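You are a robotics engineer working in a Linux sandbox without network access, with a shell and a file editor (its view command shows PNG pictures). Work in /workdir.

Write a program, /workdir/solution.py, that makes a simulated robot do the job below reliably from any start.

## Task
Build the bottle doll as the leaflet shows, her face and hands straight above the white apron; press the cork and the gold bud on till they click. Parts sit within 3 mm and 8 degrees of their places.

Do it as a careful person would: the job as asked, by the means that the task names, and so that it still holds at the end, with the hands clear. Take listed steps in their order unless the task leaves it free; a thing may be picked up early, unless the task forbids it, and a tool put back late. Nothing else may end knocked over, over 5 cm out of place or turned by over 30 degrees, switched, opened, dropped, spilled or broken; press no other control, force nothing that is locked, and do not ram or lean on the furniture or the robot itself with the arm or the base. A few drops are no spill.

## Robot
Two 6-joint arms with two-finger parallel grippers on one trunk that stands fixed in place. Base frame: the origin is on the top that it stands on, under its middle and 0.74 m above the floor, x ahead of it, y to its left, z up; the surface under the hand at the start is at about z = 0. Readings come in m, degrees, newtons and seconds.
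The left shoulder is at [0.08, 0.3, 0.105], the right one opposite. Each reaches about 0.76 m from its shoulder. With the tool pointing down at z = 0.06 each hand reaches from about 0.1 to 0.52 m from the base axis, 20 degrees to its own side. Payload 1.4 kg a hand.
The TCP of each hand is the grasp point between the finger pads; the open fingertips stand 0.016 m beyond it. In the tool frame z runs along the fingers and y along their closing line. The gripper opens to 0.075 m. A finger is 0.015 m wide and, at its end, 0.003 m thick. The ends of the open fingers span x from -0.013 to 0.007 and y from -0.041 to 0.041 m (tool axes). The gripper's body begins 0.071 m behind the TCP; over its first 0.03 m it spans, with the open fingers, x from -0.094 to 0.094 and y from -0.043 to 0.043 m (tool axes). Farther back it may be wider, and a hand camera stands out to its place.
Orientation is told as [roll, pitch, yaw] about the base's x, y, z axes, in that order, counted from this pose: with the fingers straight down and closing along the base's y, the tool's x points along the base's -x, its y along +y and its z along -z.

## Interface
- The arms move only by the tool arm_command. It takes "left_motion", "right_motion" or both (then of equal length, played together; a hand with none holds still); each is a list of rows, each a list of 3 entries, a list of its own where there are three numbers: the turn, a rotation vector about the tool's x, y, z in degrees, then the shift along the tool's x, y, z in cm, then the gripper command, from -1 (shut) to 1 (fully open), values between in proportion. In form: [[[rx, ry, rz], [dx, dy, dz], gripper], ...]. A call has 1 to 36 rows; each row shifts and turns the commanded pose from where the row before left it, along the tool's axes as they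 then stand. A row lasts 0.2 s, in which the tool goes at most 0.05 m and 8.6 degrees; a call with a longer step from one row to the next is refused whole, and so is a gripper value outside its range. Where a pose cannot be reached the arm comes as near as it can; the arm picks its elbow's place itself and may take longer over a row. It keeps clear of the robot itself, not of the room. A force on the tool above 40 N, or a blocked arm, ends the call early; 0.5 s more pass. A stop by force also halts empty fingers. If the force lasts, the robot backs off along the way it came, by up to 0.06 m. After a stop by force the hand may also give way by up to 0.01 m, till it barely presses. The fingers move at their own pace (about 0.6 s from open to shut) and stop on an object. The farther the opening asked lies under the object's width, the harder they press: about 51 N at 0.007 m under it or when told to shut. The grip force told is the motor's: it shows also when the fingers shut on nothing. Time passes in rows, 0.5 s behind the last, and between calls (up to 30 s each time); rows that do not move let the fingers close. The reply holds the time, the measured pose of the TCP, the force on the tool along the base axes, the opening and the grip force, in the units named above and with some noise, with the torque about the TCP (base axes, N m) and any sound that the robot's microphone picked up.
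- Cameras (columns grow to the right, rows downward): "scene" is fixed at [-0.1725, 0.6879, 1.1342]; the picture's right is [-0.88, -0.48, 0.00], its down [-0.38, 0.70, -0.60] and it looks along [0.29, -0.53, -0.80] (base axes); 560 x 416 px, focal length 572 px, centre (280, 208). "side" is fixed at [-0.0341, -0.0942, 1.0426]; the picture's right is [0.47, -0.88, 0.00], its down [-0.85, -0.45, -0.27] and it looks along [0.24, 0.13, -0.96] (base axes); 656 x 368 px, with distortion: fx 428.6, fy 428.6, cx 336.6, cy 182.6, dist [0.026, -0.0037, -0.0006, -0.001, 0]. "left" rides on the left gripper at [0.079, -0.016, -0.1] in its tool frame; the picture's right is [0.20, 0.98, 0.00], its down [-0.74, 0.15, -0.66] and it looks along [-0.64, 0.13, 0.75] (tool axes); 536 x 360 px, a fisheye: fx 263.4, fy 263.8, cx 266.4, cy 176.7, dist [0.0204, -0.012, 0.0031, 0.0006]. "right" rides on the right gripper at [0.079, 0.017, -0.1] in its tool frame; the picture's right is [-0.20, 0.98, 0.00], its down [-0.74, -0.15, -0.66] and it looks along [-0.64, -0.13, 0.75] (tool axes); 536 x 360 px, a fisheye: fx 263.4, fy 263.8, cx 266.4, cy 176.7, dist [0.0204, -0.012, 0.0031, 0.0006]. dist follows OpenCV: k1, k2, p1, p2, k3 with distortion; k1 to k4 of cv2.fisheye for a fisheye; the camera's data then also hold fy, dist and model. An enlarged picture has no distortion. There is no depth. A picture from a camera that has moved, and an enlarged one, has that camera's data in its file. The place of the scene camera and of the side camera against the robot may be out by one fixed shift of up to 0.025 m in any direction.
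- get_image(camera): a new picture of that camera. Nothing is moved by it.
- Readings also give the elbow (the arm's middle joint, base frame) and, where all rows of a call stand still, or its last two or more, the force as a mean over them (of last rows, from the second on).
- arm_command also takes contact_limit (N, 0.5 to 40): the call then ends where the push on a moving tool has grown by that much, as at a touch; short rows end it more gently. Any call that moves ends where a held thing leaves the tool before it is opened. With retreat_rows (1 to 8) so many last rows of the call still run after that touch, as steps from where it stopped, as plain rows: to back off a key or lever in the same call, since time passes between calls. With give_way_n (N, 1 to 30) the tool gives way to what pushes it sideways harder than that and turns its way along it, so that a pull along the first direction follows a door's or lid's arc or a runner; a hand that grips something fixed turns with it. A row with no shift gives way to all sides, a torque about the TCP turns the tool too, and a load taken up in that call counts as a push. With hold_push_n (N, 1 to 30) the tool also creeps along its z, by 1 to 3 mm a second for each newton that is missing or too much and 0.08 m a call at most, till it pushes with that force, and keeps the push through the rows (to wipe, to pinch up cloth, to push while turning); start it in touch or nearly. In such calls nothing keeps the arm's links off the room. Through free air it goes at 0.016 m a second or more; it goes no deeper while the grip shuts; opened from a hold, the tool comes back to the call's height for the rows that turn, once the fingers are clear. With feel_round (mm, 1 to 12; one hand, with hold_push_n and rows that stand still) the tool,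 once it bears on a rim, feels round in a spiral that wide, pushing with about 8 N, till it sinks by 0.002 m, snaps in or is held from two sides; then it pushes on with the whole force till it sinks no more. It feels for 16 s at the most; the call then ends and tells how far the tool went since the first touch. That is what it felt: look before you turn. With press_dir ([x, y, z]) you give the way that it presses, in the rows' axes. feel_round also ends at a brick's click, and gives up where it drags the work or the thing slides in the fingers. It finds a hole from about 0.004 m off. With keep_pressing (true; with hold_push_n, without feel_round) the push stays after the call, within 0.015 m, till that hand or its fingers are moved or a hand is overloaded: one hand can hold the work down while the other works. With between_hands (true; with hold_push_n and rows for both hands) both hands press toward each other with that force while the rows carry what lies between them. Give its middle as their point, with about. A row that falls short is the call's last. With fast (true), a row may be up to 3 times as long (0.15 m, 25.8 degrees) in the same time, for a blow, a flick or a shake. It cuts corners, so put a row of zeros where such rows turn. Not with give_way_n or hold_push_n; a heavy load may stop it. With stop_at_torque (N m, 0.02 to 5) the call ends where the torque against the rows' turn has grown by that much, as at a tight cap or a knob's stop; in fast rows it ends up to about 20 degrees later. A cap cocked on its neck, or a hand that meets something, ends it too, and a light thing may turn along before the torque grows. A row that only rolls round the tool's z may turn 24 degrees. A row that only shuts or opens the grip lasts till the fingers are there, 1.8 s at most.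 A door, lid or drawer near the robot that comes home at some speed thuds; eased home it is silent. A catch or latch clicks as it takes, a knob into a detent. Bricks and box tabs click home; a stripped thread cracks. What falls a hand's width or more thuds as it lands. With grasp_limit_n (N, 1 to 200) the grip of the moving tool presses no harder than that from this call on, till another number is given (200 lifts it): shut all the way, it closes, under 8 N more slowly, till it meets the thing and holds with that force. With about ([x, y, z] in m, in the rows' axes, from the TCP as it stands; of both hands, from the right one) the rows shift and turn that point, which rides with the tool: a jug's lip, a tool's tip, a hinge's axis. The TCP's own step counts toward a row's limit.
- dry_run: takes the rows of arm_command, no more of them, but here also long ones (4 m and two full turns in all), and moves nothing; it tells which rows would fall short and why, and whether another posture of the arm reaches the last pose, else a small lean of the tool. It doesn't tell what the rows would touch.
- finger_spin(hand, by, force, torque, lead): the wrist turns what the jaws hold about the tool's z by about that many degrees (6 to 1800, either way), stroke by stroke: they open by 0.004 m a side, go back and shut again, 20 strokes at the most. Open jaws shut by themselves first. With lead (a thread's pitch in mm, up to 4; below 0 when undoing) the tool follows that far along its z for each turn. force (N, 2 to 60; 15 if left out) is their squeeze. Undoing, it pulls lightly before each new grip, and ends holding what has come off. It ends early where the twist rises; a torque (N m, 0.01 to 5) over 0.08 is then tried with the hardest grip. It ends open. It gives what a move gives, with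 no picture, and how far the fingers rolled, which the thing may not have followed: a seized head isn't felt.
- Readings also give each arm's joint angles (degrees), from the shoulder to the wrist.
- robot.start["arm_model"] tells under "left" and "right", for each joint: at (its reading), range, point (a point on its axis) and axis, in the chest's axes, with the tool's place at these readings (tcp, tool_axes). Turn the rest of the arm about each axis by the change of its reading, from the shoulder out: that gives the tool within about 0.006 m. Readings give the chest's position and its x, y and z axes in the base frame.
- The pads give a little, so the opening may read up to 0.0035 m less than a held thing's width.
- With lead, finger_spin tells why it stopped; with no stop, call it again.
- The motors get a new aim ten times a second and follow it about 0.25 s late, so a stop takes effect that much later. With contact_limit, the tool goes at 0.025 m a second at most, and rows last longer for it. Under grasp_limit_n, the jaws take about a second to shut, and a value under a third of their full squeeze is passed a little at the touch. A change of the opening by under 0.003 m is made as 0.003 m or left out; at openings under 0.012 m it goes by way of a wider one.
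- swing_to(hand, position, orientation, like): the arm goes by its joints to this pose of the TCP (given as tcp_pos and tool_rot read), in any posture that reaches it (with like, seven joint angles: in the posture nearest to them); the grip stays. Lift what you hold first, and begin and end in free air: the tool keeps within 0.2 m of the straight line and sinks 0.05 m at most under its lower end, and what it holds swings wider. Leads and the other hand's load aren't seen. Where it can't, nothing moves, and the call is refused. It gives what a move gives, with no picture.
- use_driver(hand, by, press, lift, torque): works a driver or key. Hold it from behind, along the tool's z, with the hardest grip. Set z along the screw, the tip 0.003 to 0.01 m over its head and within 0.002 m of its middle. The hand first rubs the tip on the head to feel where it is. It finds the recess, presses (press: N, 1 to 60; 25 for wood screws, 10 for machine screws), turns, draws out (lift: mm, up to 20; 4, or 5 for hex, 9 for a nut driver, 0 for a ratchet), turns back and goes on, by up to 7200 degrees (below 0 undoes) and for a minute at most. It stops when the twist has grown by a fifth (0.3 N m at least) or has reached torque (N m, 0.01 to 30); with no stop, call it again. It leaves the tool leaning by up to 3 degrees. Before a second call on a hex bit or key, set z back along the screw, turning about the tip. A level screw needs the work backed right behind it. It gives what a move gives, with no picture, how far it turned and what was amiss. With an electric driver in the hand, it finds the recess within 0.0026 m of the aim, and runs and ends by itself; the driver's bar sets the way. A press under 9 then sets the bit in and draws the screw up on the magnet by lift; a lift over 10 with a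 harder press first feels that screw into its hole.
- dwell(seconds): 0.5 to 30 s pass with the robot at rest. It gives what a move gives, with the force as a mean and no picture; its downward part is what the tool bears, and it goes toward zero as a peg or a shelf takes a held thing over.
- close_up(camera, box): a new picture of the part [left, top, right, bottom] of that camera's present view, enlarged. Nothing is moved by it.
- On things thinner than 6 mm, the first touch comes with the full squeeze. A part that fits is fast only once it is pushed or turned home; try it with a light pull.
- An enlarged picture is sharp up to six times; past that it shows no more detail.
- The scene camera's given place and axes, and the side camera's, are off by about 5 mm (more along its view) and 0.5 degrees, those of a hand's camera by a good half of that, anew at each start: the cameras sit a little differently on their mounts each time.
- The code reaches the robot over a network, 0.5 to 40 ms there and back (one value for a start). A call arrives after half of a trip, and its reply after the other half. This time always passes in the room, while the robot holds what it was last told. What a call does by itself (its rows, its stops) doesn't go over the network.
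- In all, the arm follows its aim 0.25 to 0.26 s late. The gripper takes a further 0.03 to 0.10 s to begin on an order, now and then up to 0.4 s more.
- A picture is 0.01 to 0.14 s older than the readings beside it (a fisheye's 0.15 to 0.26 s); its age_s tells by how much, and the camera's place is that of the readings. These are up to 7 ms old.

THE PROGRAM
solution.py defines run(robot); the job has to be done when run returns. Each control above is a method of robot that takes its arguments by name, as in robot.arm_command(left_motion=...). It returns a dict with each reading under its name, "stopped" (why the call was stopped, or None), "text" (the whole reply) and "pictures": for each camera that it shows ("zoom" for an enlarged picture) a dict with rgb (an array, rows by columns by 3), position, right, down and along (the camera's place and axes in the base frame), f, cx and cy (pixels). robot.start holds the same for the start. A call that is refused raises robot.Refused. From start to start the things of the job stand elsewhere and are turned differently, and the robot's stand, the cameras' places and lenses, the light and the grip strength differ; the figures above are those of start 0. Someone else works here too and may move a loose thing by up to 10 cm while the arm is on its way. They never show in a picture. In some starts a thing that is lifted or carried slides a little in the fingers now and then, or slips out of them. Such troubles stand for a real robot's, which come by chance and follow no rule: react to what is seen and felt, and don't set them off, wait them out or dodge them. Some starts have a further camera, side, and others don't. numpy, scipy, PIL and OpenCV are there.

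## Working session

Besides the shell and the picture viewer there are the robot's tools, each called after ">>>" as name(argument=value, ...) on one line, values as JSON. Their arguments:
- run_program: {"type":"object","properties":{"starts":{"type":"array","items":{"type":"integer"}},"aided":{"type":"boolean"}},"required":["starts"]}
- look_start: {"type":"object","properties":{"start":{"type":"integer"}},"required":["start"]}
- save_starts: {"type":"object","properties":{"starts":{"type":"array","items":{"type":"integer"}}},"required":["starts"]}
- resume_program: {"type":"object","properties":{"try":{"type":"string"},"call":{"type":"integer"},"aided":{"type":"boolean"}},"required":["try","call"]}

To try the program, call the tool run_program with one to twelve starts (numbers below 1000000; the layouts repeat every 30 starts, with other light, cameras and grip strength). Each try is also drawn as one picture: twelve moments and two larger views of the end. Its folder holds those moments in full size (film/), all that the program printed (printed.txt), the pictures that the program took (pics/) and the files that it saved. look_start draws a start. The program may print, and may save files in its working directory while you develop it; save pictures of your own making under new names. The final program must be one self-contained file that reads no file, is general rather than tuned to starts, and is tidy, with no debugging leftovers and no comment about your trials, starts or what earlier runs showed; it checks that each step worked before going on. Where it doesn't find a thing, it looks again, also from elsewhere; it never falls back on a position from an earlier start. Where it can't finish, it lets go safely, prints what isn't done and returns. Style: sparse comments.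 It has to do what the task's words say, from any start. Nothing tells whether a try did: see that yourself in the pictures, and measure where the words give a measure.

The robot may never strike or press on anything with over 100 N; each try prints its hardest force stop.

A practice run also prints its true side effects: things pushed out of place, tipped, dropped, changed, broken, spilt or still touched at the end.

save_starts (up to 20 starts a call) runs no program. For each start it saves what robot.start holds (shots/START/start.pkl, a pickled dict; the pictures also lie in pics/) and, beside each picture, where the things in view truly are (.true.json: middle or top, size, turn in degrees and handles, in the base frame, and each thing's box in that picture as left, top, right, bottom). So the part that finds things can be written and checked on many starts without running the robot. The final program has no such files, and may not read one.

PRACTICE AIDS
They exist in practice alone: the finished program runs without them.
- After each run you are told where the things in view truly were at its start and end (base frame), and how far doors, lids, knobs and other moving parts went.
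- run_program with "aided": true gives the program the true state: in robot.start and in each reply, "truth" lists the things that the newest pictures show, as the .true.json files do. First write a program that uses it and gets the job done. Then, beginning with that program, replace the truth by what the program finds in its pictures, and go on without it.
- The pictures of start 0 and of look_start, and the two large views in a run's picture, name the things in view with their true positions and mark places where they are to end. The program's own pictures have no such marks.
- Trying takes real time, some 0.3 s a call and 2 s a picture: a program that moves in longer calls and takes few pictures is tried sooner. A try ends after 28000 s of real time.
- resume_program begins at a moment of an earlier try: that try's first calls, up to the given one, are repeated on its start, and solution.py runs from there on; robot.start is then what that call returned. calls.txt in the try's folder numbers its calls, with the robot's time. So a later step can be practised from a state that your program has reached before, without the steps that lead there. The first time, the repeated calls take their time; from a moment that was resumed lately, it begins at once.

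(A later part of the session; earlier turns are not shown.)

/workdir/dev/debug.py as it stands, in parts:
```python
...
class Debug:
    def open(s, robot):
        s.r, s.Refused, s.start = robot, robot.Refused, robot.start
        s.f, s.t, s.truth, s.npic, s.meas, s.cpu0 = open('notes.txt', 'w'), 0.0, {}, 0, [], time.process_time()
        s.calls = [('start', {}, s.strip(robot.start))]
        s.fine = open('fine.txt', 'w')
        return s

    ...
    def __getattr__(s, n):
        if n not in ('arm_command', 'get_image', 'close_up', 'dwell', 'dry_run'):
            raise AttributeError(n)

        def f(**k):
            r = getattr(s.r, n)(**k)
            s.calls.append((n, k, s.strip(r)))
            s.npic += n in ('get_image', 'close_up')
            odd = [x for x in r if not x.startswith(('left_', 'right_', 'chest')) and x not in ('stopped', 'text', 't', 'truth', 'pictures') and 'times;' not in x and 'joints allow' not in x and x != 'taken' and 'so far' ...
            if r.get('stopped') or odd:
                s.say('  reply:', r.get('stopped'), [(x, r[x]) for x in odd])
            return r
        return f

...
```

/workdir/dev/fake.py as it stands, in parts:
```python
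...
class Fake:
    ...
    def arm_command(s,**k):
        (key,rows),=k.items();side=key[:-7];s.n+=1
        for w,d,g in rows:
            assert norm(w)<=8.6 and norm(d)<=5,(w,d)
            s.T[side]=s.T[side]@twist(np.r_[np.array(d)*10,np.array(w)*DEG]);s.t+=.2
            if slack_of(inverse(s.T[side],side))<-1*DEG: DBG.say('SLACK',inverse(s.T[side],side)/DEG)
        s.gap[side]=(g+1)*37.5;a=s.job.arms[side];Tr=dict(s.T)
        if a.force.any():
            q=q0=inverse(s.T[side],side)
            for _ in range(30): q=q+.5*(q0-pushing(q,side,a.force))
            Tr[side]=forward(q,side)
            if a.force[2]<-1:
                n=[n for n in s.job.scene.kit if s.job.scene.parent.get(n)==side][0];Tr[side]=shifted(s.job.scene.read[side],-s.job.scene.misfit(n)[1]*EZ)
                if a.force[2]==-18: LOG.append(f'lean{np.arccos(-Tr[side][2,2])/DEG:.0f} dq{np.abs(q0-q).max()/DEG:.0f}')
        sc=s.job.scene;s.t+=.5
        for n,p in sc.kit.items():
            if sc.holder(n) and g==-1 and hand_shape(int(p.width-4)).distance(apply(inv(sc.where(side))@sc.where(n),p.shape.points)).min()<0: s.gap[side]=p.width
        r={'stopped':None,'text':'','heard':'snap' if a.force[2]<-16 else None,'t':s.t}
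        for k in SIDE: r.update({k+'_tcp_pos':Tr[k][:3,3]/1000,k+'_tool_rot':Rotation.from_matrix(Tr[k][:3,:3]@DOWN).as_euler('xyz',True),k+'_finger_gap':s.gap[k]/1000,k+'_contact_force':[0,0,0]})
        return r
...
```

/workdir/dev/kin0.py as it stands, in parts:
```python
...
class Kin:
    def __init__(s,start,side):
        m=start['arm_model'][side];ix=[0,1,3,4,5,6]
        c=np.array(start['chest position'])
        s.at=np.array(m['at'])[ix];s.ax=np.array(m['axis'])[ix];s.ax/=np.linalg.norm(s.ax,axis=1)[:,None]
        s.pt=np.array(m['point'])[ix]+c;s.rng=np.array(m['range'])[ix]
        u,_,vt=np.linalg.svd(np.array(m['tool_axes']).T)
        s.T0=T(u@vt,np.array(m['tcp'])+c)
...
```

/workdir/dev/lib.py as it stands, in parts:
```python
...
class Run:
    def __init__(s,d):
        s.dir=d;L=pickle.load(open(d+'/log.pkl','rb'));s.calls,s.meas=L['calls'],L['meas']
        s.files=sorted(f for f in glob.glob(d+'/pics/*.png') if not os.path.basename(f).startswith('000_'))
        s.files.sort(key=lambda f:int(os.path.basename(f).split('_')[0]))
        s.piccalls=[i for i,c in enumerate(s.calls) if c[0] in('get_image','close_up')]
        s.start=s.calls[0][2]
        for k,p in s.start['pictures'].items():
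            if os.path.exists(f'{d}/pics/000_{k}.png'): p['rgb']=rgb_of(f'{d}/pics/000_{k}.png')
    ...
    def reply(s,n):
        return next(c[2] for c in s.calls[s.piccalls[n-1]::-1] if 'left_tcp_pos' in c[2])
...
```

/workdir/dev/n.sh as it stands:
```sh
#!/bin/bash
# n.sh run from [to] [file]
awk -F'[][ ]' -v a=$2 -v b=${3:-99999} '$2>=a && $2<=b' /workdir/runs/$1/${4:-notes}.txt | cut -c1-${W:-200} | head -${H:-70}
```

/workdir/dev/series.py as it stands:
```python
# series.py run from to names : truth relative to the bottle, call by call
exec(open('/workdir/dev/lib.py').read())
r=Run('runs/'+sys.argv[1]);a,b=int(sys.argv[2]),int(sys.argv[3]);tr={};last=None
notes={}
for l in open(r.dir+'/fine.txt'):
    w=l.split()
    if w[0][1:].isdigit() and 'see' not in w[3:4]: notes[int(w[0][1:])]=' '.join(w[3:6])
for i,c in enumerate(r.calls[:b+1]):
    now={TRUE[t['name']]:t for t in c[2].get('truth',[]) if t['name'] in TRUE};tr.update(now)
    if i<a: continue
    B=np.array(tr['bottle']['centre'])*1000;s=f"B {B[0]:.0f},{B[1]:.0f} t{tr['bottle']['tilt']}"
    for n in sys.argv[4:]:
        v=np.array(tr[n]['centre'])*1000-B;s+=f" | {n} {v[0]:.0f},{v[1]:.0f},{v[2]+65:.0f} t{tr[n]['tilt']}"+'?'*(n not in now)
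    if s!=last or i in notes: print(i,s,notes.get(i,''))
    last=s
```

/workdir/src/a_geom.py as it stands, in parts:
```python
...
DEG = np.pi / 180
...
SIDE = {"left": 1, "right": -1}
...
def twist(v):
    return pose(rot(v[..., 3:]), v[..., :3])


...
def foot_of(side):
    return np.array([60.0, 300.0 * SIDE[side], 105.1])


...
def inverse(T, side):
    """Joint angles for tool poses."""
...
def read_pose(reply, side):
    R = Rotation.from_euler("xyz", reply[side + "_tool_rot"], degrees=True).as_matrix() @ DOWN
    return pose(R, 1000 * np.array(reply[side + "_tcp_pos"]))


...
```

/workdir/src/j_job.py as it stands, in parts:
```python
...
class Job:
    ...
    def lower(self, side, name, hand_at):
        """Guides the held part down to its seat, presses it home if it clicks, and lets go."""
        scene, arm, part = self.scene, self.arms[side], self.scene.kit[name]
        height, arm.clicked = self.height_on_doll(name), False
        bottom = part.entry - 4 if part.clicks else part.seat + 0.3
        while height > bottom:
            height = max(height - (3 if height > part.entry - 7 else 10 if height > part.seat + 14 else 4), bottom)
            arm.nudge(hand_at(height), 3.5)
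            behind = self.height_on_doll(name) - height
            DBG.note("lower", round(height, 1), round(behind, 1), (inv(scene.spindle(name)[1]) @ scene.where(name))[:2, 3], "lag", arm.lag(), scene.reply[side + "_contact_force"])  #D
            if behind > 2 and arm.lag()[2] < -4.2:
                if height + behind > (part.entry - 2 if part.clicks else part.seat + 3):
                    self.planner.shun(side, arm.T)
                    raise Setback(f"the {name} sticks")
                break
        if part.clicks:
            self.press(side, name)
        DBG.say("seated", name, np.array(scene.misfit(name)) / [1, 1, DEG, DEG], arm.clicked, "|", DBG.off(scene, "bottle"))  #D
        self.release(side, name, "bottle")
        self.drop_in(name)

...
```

View /tmp/a.png

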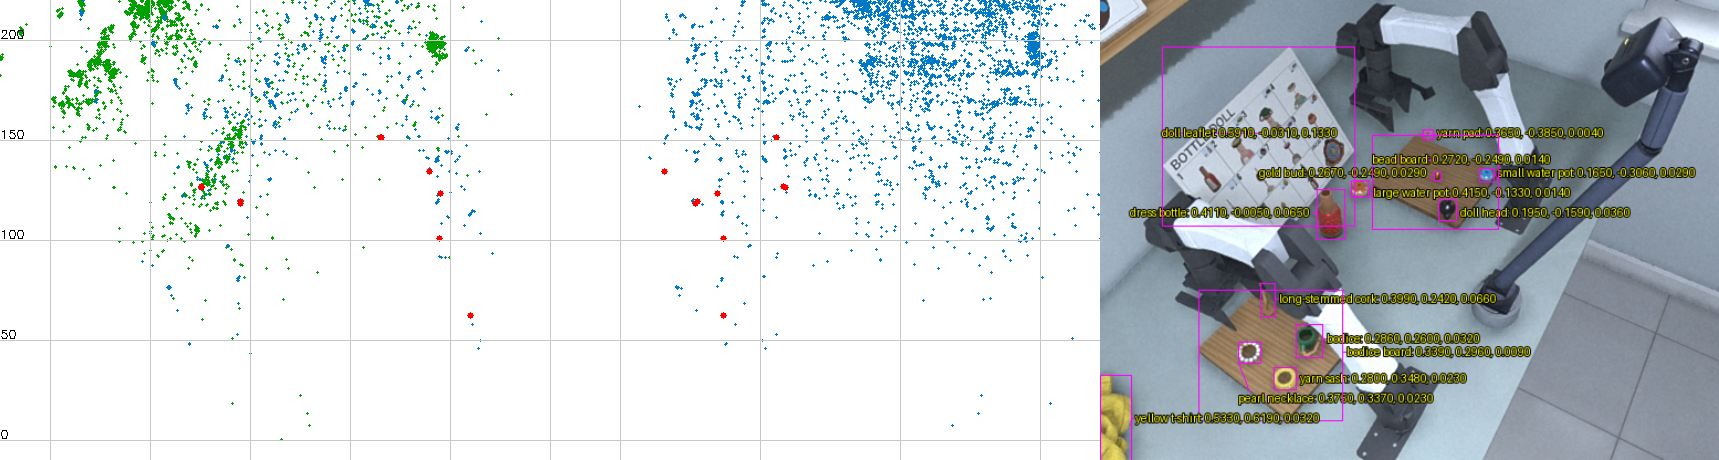

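```bash
cd /workdir && cat > /tmp/body3.py <<'EOF'
exec(open('/workdir/dev/lib.py').read())
np.set_printoptions(precision=0)
r=Run('runs/014_start60');c=r.calls[435][2];print(c['left_tcp_pos'],c['left_tool_rot'],c['left_elbow'],r.calls[435][1]['right_motion'][:3],r.calls[434][2]['right_tcp_pos'])
rows=pickle.load(open('/tmp/rows.pkl','rb'))
def metric(H,side,a,b,top):
    d=H-foot_of(side);wide=np.clip(1-H[:,2]/top,0,1)*b
    return np.maximum(np.hypot(d[:,0],np.maximum(np.abs(d[:,1])-wide,0))-a,H[:,2]-180).min()
for a,b,top in ((68,0,100),(68,40,150),(68,55,130),(72,45,150),(68,70,110),(75,30,300)):
    m=np.array([metric(r[7],r[2],a,b,top) for r in rows]);bad=np.array([r[3] for r in rows])
    print(a,b,top,'bad',np.unique(m[bad].round()),'good below 0/5/10',[(m[~bad]<x).sum() for x in (-10,-5,0,5,10)],np.sort(m[~bad])[:8])
EOF
python3 /tmp/body3.py; W=230 dev/n.sh 014_start60 300 440
```

```text
[300 464s c101] seated cork [2.1 3.  4.9 0. ] False | off[ 2.6 -1.  -0.1] tilt 0.2/1 dyaw 0.6
[311 477s c104] sits cork [1.3 4.6 4.7 0. ] off[-1.1 -1.6 -0.5] tilt 6.1/9 | off[ 7.6 -2.8 -2. ] tilt 1.5/7 dyaw -0.7
[316 488s c106] SETBACK the cork isn't as it was
[348 551s c123] found cork off[  34.3 -137.8  -11. ] tilt 103.4/87
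[348 551s c124] plan cork right None
[353 564s c127] SETBACK the cork isn't as it was
[353 564s c128] plan cork right 2.74
[358 576s c130] SETBACK the cork isn't as it was
[358 576s c131] plan cork right 3.58
[366 591s c132] grasp cork right open 14 off[ 2.1 -1.5 -0.9] tilt 84.3/87 miss [0.  0.4 0.1] lag [-1.8 -0.  -0.3] lean 39
[367 592s c132] gap 4.7
[370 596s c132] held cork [-0.2 -0.2 -1.6  0.2  0.5 -0.2] off[ 2.5 -1.3  1. ] tilt 81.5/83
[372 600s c134] SETBACK the bottle isn't where it was
[429 756s c196] GIVE UP the bottle can't be found
[435 775s c200]   reply: None [('right hand out of reach, approached as far as the arm can', "row 2 (row 2: the arm would meet the robot's body; short by 0.004 m and 1.0 degrees)")]
[435 775s c200] SETBACK the right arm stopped: right hand out of reach, approached as far as the arm can
[437 777s c200]   reply: None [('right hand out of reach, approached as far as the arm can', "row 1 (row 1: the arm would meet the robot's body; short by 0.007 m and 1.0 degrees)")]
[437 777s c200] SETBACK the right arm stopped: right hand out of reach, approached as far as the arm can
[439 779s c200]   reply: None [('right hand out of reach, approached as far as the arm can', "row 1 (row 1: the arm would meet the robot's body; short by 0.008 m and 1.0 degrees)")]
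[439 779s c200] SETBACK the right arm stopped: right hand out of reach, approached as far as the arm canTraceback (most recent call last):
  File "/tmp/body3.py", line 3, in <module>
    r=Run('runs/014_start60');c=r.calls[435][2];print(c['left_tcp_pos'],c['left_tool_rot'],c['left_elbow'],r.calls[435][1]['right_motion'][:3],r.calls[434][2]['right_tcp_pos'])
                                                                                                                                               ~~~~~~~~~~~~~~~^^^^^^^^^^^^^^^^^
KeyError: 'right_tcp_pos'
```

```bash
cd /workdir && sed -i "s/,r.calls\[434\]\[2\]\['right_tcp_pos'\]//" /tmp/body3.py && python3 /tmp/body3.py; python3 dev/series.py 014_start60 250 375 cork | cut -c1-90 | awk 'NR<75'
```

```text
[0.1179, -0.0216, 0.1669] [-6.0, -65.6, -71.2] [0.04, 0.424, 0.3251] [[[-0.06748753069451996, -0.3565728791214698, 0.054279972656184935], [0.18798203020866425, -0.0005230304011490716, 0.10764630607514505], -1.0], [[-0.1349750613890555, -0.7131457582429466, 0.1085599453123556], [0.3772953327617401, -0.001655075808150741, 0.2129471070840278], -1.0], [[-0.16871882673631006, -0.8914321978036468, 0.1356999316404541], [0.47489027519936966, -0.003585673621714136, 0.26028666370367726], -1.0]]
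68 0 100 bad [-3.  3.  8. 11. 27. 28. 56. 57.] good below 0/5/10 [np.int64(2), np.int64(4), np.int64(16), np.int64(35), np.int64(81)] [-14. -13.  -6.  -6.  -5.  -1.  -1.  -1.]
68 40 150 bad [-24. -15. -11.  -8.  -7.  -6.   7.   8.  56.] good below 0/5/10 [np.int64(23), np.int64(34), np.int64(59), np.int64(102), np.int64(153)] [-27. -26. -19. -18. -18. -17. -17. -16.]
68 55 130 bad [-29. -19. -16.  -8.  -6.   1.  56.] good below 0/5/10 [np.int64(27), np.int64(41), np.int64(61), np.int64(120), np.int64(160)] [-32. -30. -22. -21. -21. -21. -21. -20.]
72 45 150 bad [-31. -20. -17. -12. -11.   0.   1.  51.] good below 0/5/10 [np.int64(37), np.int64(51), np.int64(104), np.int64(152), np.int64(200)] [-34. -32. -25. -25. -24. -24. -23. -22.]
68 70 110 bad [-31. -25. -18.  -7.  -3.  -2.  56.  57.] good below 0/5/10 [np.int64(28), np.int64(38), np.int64(78), np.int64(109), np.int64(163)] [-33. -31. -28. -27. -22. -22. -21. -21.]
75 30 300 bad [-31. -19. -18. -16.   2.  44.] good below 0/5/10 [np.int64(61), np.int64(92), np.int64(128), np.int64(189), np.int64(244)] [-35. -34. -28. -28. -28. -27. -26. -25.]
250 B 307,2 t0 | cork 3,3,207 t2 
251 B 307,2 t0 | cork -2,0,195 t1 
252 B 307,2 t0 | cork -2,0,196 t1 
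255 B 307,2 t0 | cork -3,0,195 t2 
256 B 307,2 t0 | cork -2,0,193 t2 
257 B 307,2 t0 | cork -2,0,195 t2 
259 B 307,2 t0 | cork -2,1,194 t2 
260 B 307,2 t0 | cork -1,1,194 t2 aligned cork watched
261 B 307,2 t0 | cork 0,0,192 t2 lower 142.0 1.3
262 B 307,2 t0 | cork 0,0,191 t2 SETBACK the cork
264 B 307,2 t0 | cork 1,1,207 t2 
267 B 307,2 t0 | cork 1,0,207 t2 
270 B 307,2 t0 | cork 0,2,194 t1 
271 B 307,2 t0 | cork 0,2,196 t1 
272 B 307,2 t0 | cork 1,1,198 t1 
275 B 307,2 t0 | cork 1,2,194 t2 
276 B 307,2 t0 | cork 1,1,194 t2 
277 B 307,2 t0 | cork 0,2,193 t1 
279 B 307,2 t0 | cork -1,1,193 t1 
280 B 307,2 t0 | cork -1,1,194 t2 aligned cork watched
281 B 307,2 t0 | cork 0,0,193 t2 lower 142.0 2.0
282 B 307,2 t0 | cork 0,1,189 t2 lower 139.0 1.4
283 B 307,2 t0 | cork 0,1,188 t2 lower 139.0 1.0
284 B 307,2 t0 | cork 0,1,188 t2 press 1.5 [0.7
285 B 307,2 t0 | cork 0,1,188 t1 press 3.0 [0.6
286 B 307,2 t0 | cork 1,1,187 t2 press 6.0 [1.2
287 B 307,2 t0 | cork 1,1,183 t2 press 9.0 [2.
288 B 307,2 t0 | cork 2,1,183 t2 press 12.0 [3.
289 B 307,2 t0 | cork 2,1,183 t3 press 15.0 [3.6
290 B 307,2 t0 | cork 2,1,183 t3 press 18.0 [4.
291 B 307,2 t0 | cork 2,1,182 t3 press 21.0 [
292 B 307,2 t0 | cork 3,1,182 t3 press 24.0 [
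293 B 307,2 t0 | cork 3,1,182 t4 press 27.0 [
294 B 307,2 t0 | cork 3,1,182 t4 press 30.0 [
295 B 307,2 t0 | cork 3,1,182 t4 press 33.0 [
296 B 307,2 t0 | cork 4,1,182 t4 
299 B 307,2 t0 | cork 5,1,182 t4 
300 B 308,2 t1 | cork 5,1,182 t5 seated cork [2.1
303 B 307,2 t0 | cork 3,1,182 t3 
304 B 307,2 t0 | cork 2,1,182 t3 
305 B 307,2 t0 | cork 3,0,182 t3 
306 B 314,-1 t7 | cork 14,-6,181 t9 
310 B 314,-1 t7 | cork 14,-6,181 t9 apron -9.0 3.999999999999989
311 B 314,-1 t7 | cork 14,-6,181 t9 sits cork [1.3
312 B 307,2 t0 | cork 2,1,182 t2 
316 B 307,2 t0 | cork 2,1,182 t2 SETBACK the cork
336 B 307,2 t0 | cork 2,1,182 t2 board right board
338 B 307,2 t0 | cork 2,1,182 t2 candidate cork [
339 B 296,-90 t85 | cork -12,-116,73 t87 
340 B 296,-90 t85 | cork -12,-116,73 t87 identify cork [(0.11,
343 B 296,-90 t85 | cork -12,-116,73 t87 identify cork [(0.27,
348 B 296,-90 t85 | cork -12,-116,73 t87 plan cork right
352 B 296,-90 t85 | cork -12,-116,73 t87 identify cork [(1.65,
353 B 296,-90 t85 | cork -12,-116,73 t87 plan cork right
357 B 296,-90 t85 | cork -12,-116,73 t87 identify cork [(0.48,
358 B 296,-90 t85 | cork -12,-116,73 t87 plan cork right
366 B 296,-90 t85 | cork -12,-116,73 t87 grasp cork right
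367 B 296,-90 t85 | cork -13,-116,73 t87 gap 4.7
369 B 289,-97 t80 | cork -14,-115,82 t83 
370 B 289,-97 t80 | cork -14,-115,82 t83 held cork [-0.2
371 B 289,-97 t80 | cork -14,-115,83 t83 
372 B 289,-97 t80 | cork -14,-115,83 t83 SETBACK the bottle
374 B 289,-97 t80 | cork -13,-115,83 t83 
```

```bash
cd /workdir && W=170 dev/n.sh 014_start60 300 317 fine; python3 - <<'EOF'
exec(open('/workdir/dev/lib.py').read())
r=Run('runs/014_start60')
for i in range(300,317):
    c=r.calls[i]
    if c[0]=='arm_command':
        k=list(c[1])[0];s=k[:-7];print(i,s,len(c[1][k]),c[2][s+'_tcp_pos'],c[2][s+'_tool_rot'],c[2][s+'_finger_gap'],c[2][s+'_contact_force'])
    else: print(i,c[0],c[1]['camera'],r.piccalls.index(i)+1)
EOF
```

```text
[300 464s c101] seated cork [2.1 3.  4.9 0. ] False | off[ 2.6 -1.  -0.1] tilt 0.2/1 dyaw 0.6
[307 473s c102]    see p80 r bottle sc 0.19 n 283 pt 0.66 LOOSE su 4.1 d 9.1 2.7 off[ 6.5  2.8 -2. ] tilt 0.1/7 dyaw 3.0
[308 473s c102]    see p81 r cork sc 0.13 n 176 pt 0.47 su -1.0 UNSEEN d 1.2 0.5 off[-7.4  9.  -4.8] tilt 0.1/9
[310 477s c103] apron -9.0 3.999999999999989
[310 477s c104]    see p82 r bottle sc 0.51 n 251 pt 0.86 LOOSE su 6.5 d 9.0 7.4 off[ 9.2 -1.1 -2. ] tilt 0.9/7 dyaw -0.2
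[311 477s c104]    see p83 r cork sc 0.74 n 220 pt 0.90 LOOSE su 5.1 d 4.7 6.9 off[-1.1 -1.6 -0.5] tilt 6.1/9
[311 477s c104] sits cork [1.3 4.6 4.7 0. ] off[-1.1 -1.6 -0.5] tilt 6.1/9 | off[ 7.6 -2.8 -2. ] tilt 1.5/7 dyaw -0.7
[315 487s c106]    see p84 r cork sc 0.07 n 294 pt 0.44 LOOSE su -1.0 UNSEEN d 7.8 6.2 off[ 17.9 -11.6   0.5] tilt 6.1/2
[316 488s c106] SETBACK the cork isn't as it was
300 left 4 [0.3053, -0.0096, 0.1957] [-0.1, -28.4, -97.8] 0.0047 [0.5, -0.7, 3.6]
301 left 3 [0.3054, -0.0096, 0.1965] [0.1, -28.4, -97.9] 0.0047 [-0.3, 0.3, 0.2]
302 left 2 [0.3062, -0.0094, 0.1964] [0.1, -28.4, -97.9] 0.0047 [-2.1, 1.0, -1.4]
303 left 3 [0.3062, -0.0094, 0.1965] [0.1, -28.4, -97.9] 0.0139 [-1.1, 0.7, -0.5]
304 left 5 [0.3067, -0.0068, 0.2017] [0.0, -28.3, -97.8] 0.0139 [-2.0, 1.3, -1.7]
305 left 6 [0.3093, -0.0016, 0.2148] [0.1, -28.3, -97.9] 0.0139 [-1.5, 0.1, -1.8]
306 left 6 [0.3329, -0.01, 0.2459] [7.2, -32.1, -101.4] 0.0139 [-3.6, 0.7, -4.6]
307 close_up right 80
308 close_up right 81
309 right 8 [0.2374, -0.0781, 0.2465] [3.2, -44.9, 45.0] 0.0 [-1.2, 1.0, -0.9]
310 close_up right 82
311 close_up right 83
312 left 17 [0.3202, 0.3956, 0.2741] [3.8, -40.7, -3.4] 0.0136 [0.2, -0.1, 1.7]
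313 right 3 [0.2373, -0.078, 0.2467] [3.2, -44.9, 45.0] 0.0279 [-0.6, 0.0, -0.9]
314 right 6 [0.3134, -0.0319, 0.2184] [8.8, -29.7, 46.5] 0.0279 [-0.7, -0.1, -2.1]
315 close_up right 84
316 right 2 [0.3135, -0.0319, 0.2184] [8.8, -29.7, 46.5] 0.0279 [-1.4, -1.1, -0.5]
```

```bash
cd /workdir && python3 - <<'EOF'
exec(open('/workdir/dev/lib.py').read())
r=Run('runs/014_start60')
for i in range(304,307):
    c=r.calls[i];rows=np.array([x[0]+x[1] for x in c[1]['left_motion']]);print(i,rows.sum(0),c[2]['left_joint angles'],inverse(read_pose(c[2],'left'),'left')/DEG,c[2]['text'][:200])
EOF
sed -n '/^def inverse/,/^def slack/p' src/a_geom.py
```

```text
304 [-0.03  0.04  0.01 -0.03  0.05 -0.59] [46.6, 19.0, 0.0, 65.1, 77.2, 68.3, -47.6] [-46.65  18.99  65.23  77.12 -21.67  47.55] t: 469.4
left_tcp_pos: [0.3067, -0.0068, 0.2017]
left_tool_rot: [0.0, -28.3, -97.8]
left_contact_force: [-2.0, 1.3, -1.7]
left_ft_torque: [0.01, -0.05, 0.02]
left_finger_gap: 0.0139
left_gripper_force
305 [-0.14  0.02  0.12 -0.08  0.15 -1.39] [45.8, 19.9, 0.0, 60.7, 81.0, 68.1, -48.5] [-45.81  19.89  60.78  80.95 -21.9   48.48] t: 471.1
left_tcp_pos: [0.3093, -0.0016, 0.2148]
left_tool_rot: [0.1, -28.3, -97.9]
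left_contact_force: [-1.5, 0.1, -1.8]
left_ft_torque: [-0.01, -0.04, -0.01]
left_finger_gap: 0.0139
left_gripper_for
306 [-0.2   0.2   0.07 -0.08  0.21 -2.75] [44.3, 21.5, 0.0, 52.4, 81.1, 68.0, -50.1] [-44.34  21.51  52.43  81.06 -21.98  50.05] t: 472.9
left_tcp_pos: [0.3329, -0.01, 0.2459]
left_tool_rot: [7.2, -32.1, -101.4]
left_contact_force: [-3.6, 0.7, -4.6]
left_ft_torque: [-0.42, -0.41, 0.0]
left_finger_gap: 0.0139
left_gripper_force:
def inverse(T, side):
    """Joint angles for tool poses."""
    x, z = T[..., :3, 0], T[..., :3, 2]
    w = T[..., :3, 3] - T[..., :3, :3] @ WRIST_TO_TCP - foot_of(side)
    a = bearing(w)
    out = np.stack([np.cos(a), np.sin(a), 0 * a], -1)
    pitch = np.arctan2(np.sum(z * out, -1), z[..., 2]) % (2 * np.pi)
    r = np.hypot(w[..., 0], w[..., 1]) - 20 - WRIST * np.sin(pitch)
    h = w[..., 2] - WRIST * np.cos(pitch)
    cos = (r * r + h * h - UPPER_ARM ** 2 - FOREARM ** 2) / (2 * UPPER_ARM * FOREARM)
    bend = np.arccos(np.clip(cos, -1, 1))
    b = np.arctan2(r, h) - np.arctan2(FOREARM * np.sin(bend), UPPER_ARM + FOREARM * np.cos(bend))
    c = bend + FOREARM_BEND
    e = np.arcsin(np.clip(np.sum(z * np.cross(EZ, out), -1), -1, 1))
    x0 = np.cos(pitch)[..., None] * out - np.sin(pitch)[..., None] * EZ
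    f = np.arctan2(np.sum(x * np.cross(z, x0), -1), np.sum(x * x0, -1))
    return np.stack([a, b, c, pitch - b - c, e, f], -1)


def slack_of(q):
```

```bash
cd /workdir && cat > /tmp/j4.py <<'EOF'
exec(open('/workdir/dev/lib.py').read())
np.set_printoptions(precision=1)
for d in sorted(glob.glob('runs/01[34]*')):
    if not os.path.exists(d+'/log.pkl'): continue
    r=Run(d);told={s:read_pose(r.start,s) for s in SIDE};out={s:[] for s in SIDE}
    for i,c in enumerate(r.calls):
        if c[0]!='arm_command': continue
        k=[k for k in c[1] if k.endswith('_motion')][0];s=k[:-7]
        for row in c[1][k]: told[s]=told[s]@twist(np.r_[np.array(row[1])*10,np.array(row[0])*DEG])
        T=read_pose(c[2],s)
        if c[2]['stopped']: told[s]=T
        out[s].append(np.r_[i,inverse(T,s)/DEG,inverse(told[s],s)/DEG])
    for s in SIDE:
        a=np.array(out[s]);m=[m for m in r.meas if m['name']!='fingers'][-1];qt=inverse(m['camera']@m['poses'][s],s)
        rep=r.reply(m['pic']);e=(qt-inverse(read_pose(rep,s),s))/DEG
        j=a[:,4].argmax();k=np.abs(a[:,10]-a[:,4]).argmax()
        print(d[-2:],s[0],'err',e[3:],'max q4 %.1f told %.1f'%(a[j,4],a[j,10]),'| worst lag call %d q4 %.1f told %.1f'%(a[k,0],a[k,4],a[k,10]),'| q4 min %.0f q6'%a[:,4].min(),a[:,6].min().round(),a[:,6].max().round())
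print(r.start['arm_model']['left'])
EOF
python3 /tmp/j4.py | cut -c1-900
```

```text
12 l err [-0.8  0.   0.4] max q4 83.9 told 84.6 | worst lag call 288 q4 61.0 told 67.3 | q4 min 12 q6 -70.0 99.0
12 r err [-0.5 -1.2  0.5] max q4 82.5 told 82.4 | worst lag call 466 q4 51.8 told 48.9 | q4 min 11 q6 -102.0 58.0
14 l err [4.4 1.2 1.6] max q4 85.4 told 85.6 | worst lag call 278 q4 64.6 told 71.6 | q4 min 21 q6 -71.0 99.0
14 r err [2.  0.2 0.8] max q4 85.8 told 85.9 | worst lag call 212 q4 30.5 told 29.7 | q4 min 16 q6 -112.0 84.0
29 l err [ 0.1  0.6 -3.8] max q4 84.9 told 84.8 | worst lag call 252 q4 58.5 told 65.7 | q4 min 22 q6 -84.0 114.0
29 r err [ 1.1  0.4 -1.5] max q4 82.4 told 82.2 | worst lag call 65 q4 47.6 told 45.6 | q4 min -2 q6 -101.0 85.0
60 l err [ 4.  -4.9  4.8] max q4 82.7 told 83.0 | worst lag call 295 q4 73.7 told 82.0 | q4 min -9 q6 -68.0 99.0
60 r err [ 0.3 -0.2 -3.6] max q4 82.4 told 82.4 | worst lag call 441 q4 2.9 told 75.9 | q4 min 3 q6 -100.0 96.0
61 l err [-0.2  1.2 -2.1] max q4 82.4 told 82.1 | worst lag call 259 q4 66.1 told 71.7 | q4 min 11 q6 -58.0 99.0
61 r err [-1.2 -3.6 -1.4] max q4 85.0 told 85.2 | worst lag call 710 q4 57.4 told 118.2 | q4 min 3 q6 -99.0 110.0
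62 l err [ 0.5 -1.   1.2] max q4 83.5 told 84.0 | worst lag call 710 q4 56.6 told 78.3 | q4 min 21 q6 -58.0 99.0
62 r err [ 1.  -1.8 -2.2] max q4 82.5 told 82.4 | worst lag call 648 q4 63.8 told 70.2 | q4 min -2 q6 -102.0 58.0
63 l err [-0.7  0.3 -2. ] max q4 82.3 told 82.4 | worst lag call 301 q4 60.3 told 67.1 | q4 min 24 q6 -58.0 99.0
63 r err [ 0.2 -0.3 -2.6] max q4 86.1 told 86.3 | worst lag call 706 q4 38.4 told 62.1 | q4 min 5 q6 -99.0 86.0
68 l err [ 1.8 -0.2  4.6] max q4 85.1 told 84.6 | worst lag call 250 q4 66.6 told 72.6 | q4 min 20 q6 -111.0 112.0
68 r err [-0.5 -2.2  0.1] max q4 83.4 told 83.8 | worst lag call 642 q4 49.0 told 73.6 | q4 min -22 q6 -99.0 61.0
70 l err [ 3.4 -0.1  4.7] max q4 82.5 told 82.2 | worst lag call 252 q4 64.6 told 71.7 | q4 min 6 q6 -58.0 99.0
70 r err [-1.  -2.8  2.4] max q4 82.7 told 82.4 | worst lag call 287 q4 53.4 told 63.8 | q4 min -1 q6 -99.0 70.0
71 l err [ 0.7  1.9 -4.7] max q4 82.3 told 82.2 | worst lag call 255 q4 61.5 told 67.9 | q4 min 10 q6 -57.0 104.0
71 r err [ 2.2  1.7 -4.5] max q4 82.3 told 82.3 | worst lag call 595 q4 59.4 told 81.2 | q4 min 3 q6 -110.0 58.0
73 l err [ 0.8 -0.4  0. ] max q4 82.4 told 82.3 | worst lag call 254 q4 64.5 told 71.3 | q4 min 22 q6 -73.0 99.0
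73 r err [-0.9 -3.   1.8] max q4 82.4 told 82.4 | worst lag call 551 q4 64.1 told 70.2 | q4 min 4 q6 -111.0 58.0
75 l err [-0.5  0.2 -1.1] max q4 87.8 told 109.6 | worst lag call 759 q4 40.5 told 77.9 | q4 min 4 q6 -67.0 109.0
75 r err [-0.3 -0.1 -1. ] max q4 83.7 told 83.3 | worst lag call 556 q4 60.5 told 67.4 | q4 min -4 q6 -111.0 88.0
76 l err [ 2.6 -2.5  3.4] max q4 82.2 told 82.4 | worst lag call 255 q4 61.0 told 68.6 | q4 min -11 q6 -77.0 99.0
76 r err [-1.7 -1.5 -1. ] max q4 82.5 told 82.4 | worst lag call 419 q4 31.2 told 34.1 | q4 min 2 q6 -107.0 65.0
78 l err [ 2.3 -0.5  1.9] max q4 87.7 told 89.2 | worst lag call 584 q4 76.8 told 87.2 | q4 min 20 q6 -58.0 99.0
78 r err [-0.6 -2.4  0.2] max q4 82.5 told 82.4 | worst lag call 537 q4 56.2 told 61.8 | q4 min 6 q6 -101.0 79.0
84 l err [-3.6  0.6 -1.8] max q4 87.6 told 90.7 | worst lag call 681 q4 47.9 told 67.0 | q4 min -2 q6 -87.0 99.0
84 r err [-0.3 -4.8 -0.6] max q4 82.4 told 82.2 | worst lag call 647 q4 58.8 told 66.3 | q4 min -60 q6 -101.0 108.0
{'at': [0.44, 25.77, 0.0, 76.45, 80.17, 89.68, 0.41], 'range': [[-148.0, 173.0], [-88.0, 118.0], [0.0, 0.0], [2.0, 175.0], [-88.0, 88.0], [2.0, 178.0], [-118.0, 118.0]], 'point': [[0.06, 0.3, -0.0409], [0.08, 0.2998, 0.0], [0.08, 0.2998, 0.0], [0.1948, 0.2989, 0.2378], [0.4469, 0.297, 0.2445], [0.4833, 0.2967, 0.169], [0.4424, 0.2969, 0.1353]], 'axis': [[0.0, 0.0, -1.0], [0.0077, 1.0, 0.0], [0.0, 0.0, 0.0], [0.0077, 1.0, 0.0], [0.0077, 1.0, 0.0], [0.9991, -0.0077, -0.0418], [0.0418, 0.0052, 0.9991]], 'slides': [False, False, False, False, False, False, False], 'tcp': [0.3929, 0.2962, 0.0063], 'tool_axes': [[-0.9991, 0.0006, 0.0418], [0.0003, 1.0, -0.0053], [-0.0418, -0.0052, -0.9991]]}
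```

```bash
cd /workdir && cp -r src /tmp/src_bak14 && grep -n "slack_of\|posture_cost" src/*.py | cut -c1-150; sed -n '/^def blend/,/^def [a-z]*(.*):$/p;/^def twist/,/^$/p;/^def untwist/,/^$/p' src/a_geom.py; cat dev/fake.py | head -120
```

```text
src/a_geom.py:169:def slack_of(q):
src/g_arm.py:80:        return slack_of(pushing(inverse(self.scene.read[self.side], self.side), self.side, -newtons * EZ)) > 0
src/g_arm.py:147:            q = q[slack_of(q) > 4 * DEG]
src/h_plan.py:33:def posture_cost(q):
src/h_plan.py:34:    slack = slack_of(q)
src/h_plan.py:64:        return (slack_of(self.scene.joints_for(side, T)) > slack).all()
src/h_plan.py:74:        cost = posture_cost(q) + 3 * np.abs(np.arcsin(-rays[:, 2]) - rise) + 0.25 * norm(q - scene.joints(side)) + 0.6 * np.abs(acros
src/h_plan.py:100:        cost = cost + posture_cost(scene.joints_for(side, H)) + 0.5 * np.abs(H[:, 2, 1]) + self.dislike(side, H)
src/h_plan.py:138:        cost = cost + np.maximum(*(posture_cost(self.scene.joints_for(side, shifted(H, h * EZ))) for h in (0, rise)))
src/h_plan.py:143:            cost = cost + posture_cost(pushed) + 5 * np.abs(pushed - q).max(-1)
src/h_plan.py:224:            arm_cost = posture_cost(scene.joints_for(side, pose(R, spot + 25 * EZ))) + np.where(low < -30, np.inf, 0)
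def twist(v):
    return pose(rot(v[..., 3:]), v[..., :3])

def untwist(T):
    return np.concatenate([T[..., :3, 3], rotvec(T[..., :3, :3])], -1)

def blend(A, B, s):
    w = rotvec(A[:3, :3].T @ B[:3, :3])
    return pose(A[:3, :3] @ rot(np.outer(s, w)), A[:3, 3] + np.outer(s, B[:3, 3] - A[:3, 3]))


# ---------------------------------------------------------------- arm kinematics

UPPER_ARM, FOREARM, FOREARM_BEND, WRIST = 264.0, 252.24, 13.76 * DEG, 74.0
WRIST_TO_TCP = np.array([44.0, 0.0, 166.3])
JOINT_LOW = np.array([-140, -88, 2, -88, -88, -118]) * DEG
JOINT_HIGH = np.array([140, 118, 175, 88, 88, 118]) * DEG
STIFFNESS = np.array([80, 80, 80, 10, 10, 10]) * 1000.0


def foot_of(side):
    return np.array([60.0, 300.0 * SIDE[side], 105.1])


def forward(q, side, chain=False):
# kinematic dry run of the job with perfect sight
exec(open('/workdir/dev/lib.py').read())
np.set_printoptions(precision=1)
_kit=make_kit();make_kit=lambda:_kit
class Fake:
    class Refused(Exception): pass
    def __init__(s,start):
        s.start=start;s.T={k:read_pose(start,k) for k in SIDE};s.gap={k:75. for k in SIDE};s.t=0;s.n=0;s.job=None
    def arm_command(s,**k):
        (key,rows),=k.items();side=key[:-7];s.n+=1
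        for w,d,g in rows:
            assert norm(w)<=8.6 and norm(d)<=5,(w,d)
            s.T[side]=s.T[side]@twist(np.r_[np.array(d)*10,np.array(w)*DEG]);s.t+=.2
            if slack_of(inverse(s.T[side],side))<-1*DEG: DBG.say('SLACK',inverse(s.T[side],side)/DEG)
        s.gap[side]=(g+1)*37.5;a=s.job.arms[side];Tr=dict(s.T)
        if a.force.any():
            q=q0=inverse(s.T[side],side)
            for _ in range(30): q=q+.5*(q0-pushing(q,side,a.force))
            Tr[side]=forward(q,side)
            if a.force[2]<-1:
                n=[n for n in s.job.scene.kit if s.job.scene.parent.get(n)==side][0];Tr[side]=shifted(s.job.scene.read[side],-s.job.scene.misfit(n)[1]*EZ)
                if a.force[2]==-18: LOG.append(f'lean{np.arccos(-Tr[side][2,2])/DEG:.0f} dq{np.abs(q0-q).max()/DEG:.0f}')
        sc=s.job.scene;s.t+=.5
        for n,p in sc.kit.items():
            if sc.holder(n) and g==-1 and hand_shape(int(p.width-4)).distance(apply(inv(sc.where(side))@sc.where(n),p.shape.points)).min()<0: s.gap[side]=p.width
        r={'stopped':None,'text':'','heard':'snap' if a.force[2]<-16 else None,'t':s.t}
        for k in SIDE: r.update({k+'_tcp_pos':Tr[k][:3,3]/1000,k+'_tool_rot':Rotation.from_matrix(Tr[k][:3,:3]@DOWN).as_euler('xyz',True),k+'_finger_gap':s.gap[k]/1000,k+'_contact_force':[0,0,0]})
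        return r
class D3(Quiet):
    def say(s,*a):
        if VERB or a[0] in('SETBACK','GIVE UP','SLACK'): print('  ',f'{time.time()-T0:.0f}',*a,flush=True)
        if a[0]=='plan': LOG.append(f'{a[1][:5]} {a[3]}')
        if a[0]=='set down': LOG.append('sd')
        if len(LOG)>26 or LOG[-12:].count('sd')>3: raise GiveUp('loop')
        if a[0]=='aligned' and not a[3]: LOG.append('UNWATCHED')
DBG=D3();VERB=len(sys.argv)>3
def truth_of(n):
    out={}
    for f in glob.glob(f'shots/{n}/pics/*.true.json'): out.update({TRUE[t['name']]:t for t in json.load(open(f))['things'] if t['name'] in TRUE})
    return out
class J(Job):
    def begin(s):
        for side,a in s.arms.items(): a.glide(pose(tool_rot(0,10*DEG),np.r_[a.T[:2,3]-[15,0],185]));s.park(side)
        return True
    def take_stock(s):
        rng=np.random.default_rng(N);sc=s.scene
        for n,t in sorted(truth_of(N).items(),key=lambda x:x[0] in sc.kit):
            R=rotz((t['yaw']+(-90 if n in sc.kit else 90))*DEG);c=1000*np.array(t['centre']);p=c-R@BBOX[n]
            if n not in sc.kit: p[2]=0
            elif 3<t['tilt']<177:
                best=None
                for a in rng.uniform(0,6.28,72):
                    Q=rot(t['tilt']*DEG*(rotz(a)@EX))@R;T=pose(Q,c-Q@BBOX[n]);X=apply(T,sc.shapes[n].points);T=shifted(T,(18*(c[2]>30)-X[:,2].min())*EZ)
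                    sc.floor=-50;d=sc.above_ground(apply(T,sc.shapes[n].points)).min();d=abs(d)
                    if best is None or d<best[0]: best=d,T
                R,p=best[1][:3,:3],best[1][:3,3]
            else: p[2]=18 if n=='cork' or t['foot_top_z'][0]>.01 else 0
            sc.put(n,'table',pose(R,p),spread(.1,.1))
        sc.floor=72
        for n in sc.kit:
            c=sc.centre(n);c[2]=sc.support(c[None])[0]
            if not s.face(n,c): LOG.append('NOVIEW '+n)
        sc.floor=0;return True
    def look(s,*a): return True
    def line_up(s,*a): pass
    def find(s,n): raise GiveUp(n)
    def ground(s,n):
        sc=s.scene;T=sc.where(n)
        if tilt_of(T)<(40 if sc.kit[n].flips else 22)*DEG: sc.put(n,'table',pose(swing(T[:3,2],EZ)@T[:3,:3],np.r_[T[:2,3],sc.support(T[None,:3,3])[0]]),spread(.1,.1))
        LOG.append(f't{tilt_of(T)/DEG:.0f}')
for N in (range(int(sys.argv[1]),int(sys.argv[2])) if sys.argv[1]!='-' else eval(sys.argv[2]+',')):
    T0=time.time();LOG=[];r=Fake(pickle.load(open(f'shots/{N}/start.pkl','rb')));j=J(r.start and r);r.job=j
    try: j.build();j.withdraw()
    except (GiveUp,Setback) as e: LOG.append('FAIL '+str(e))
    print(N,f'{time.time()-T0:.0f}s {r.t:.0f}s {r.n}',j.scene.where('bottle')[:2,3],', '.join(LOG),flush=True)
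```

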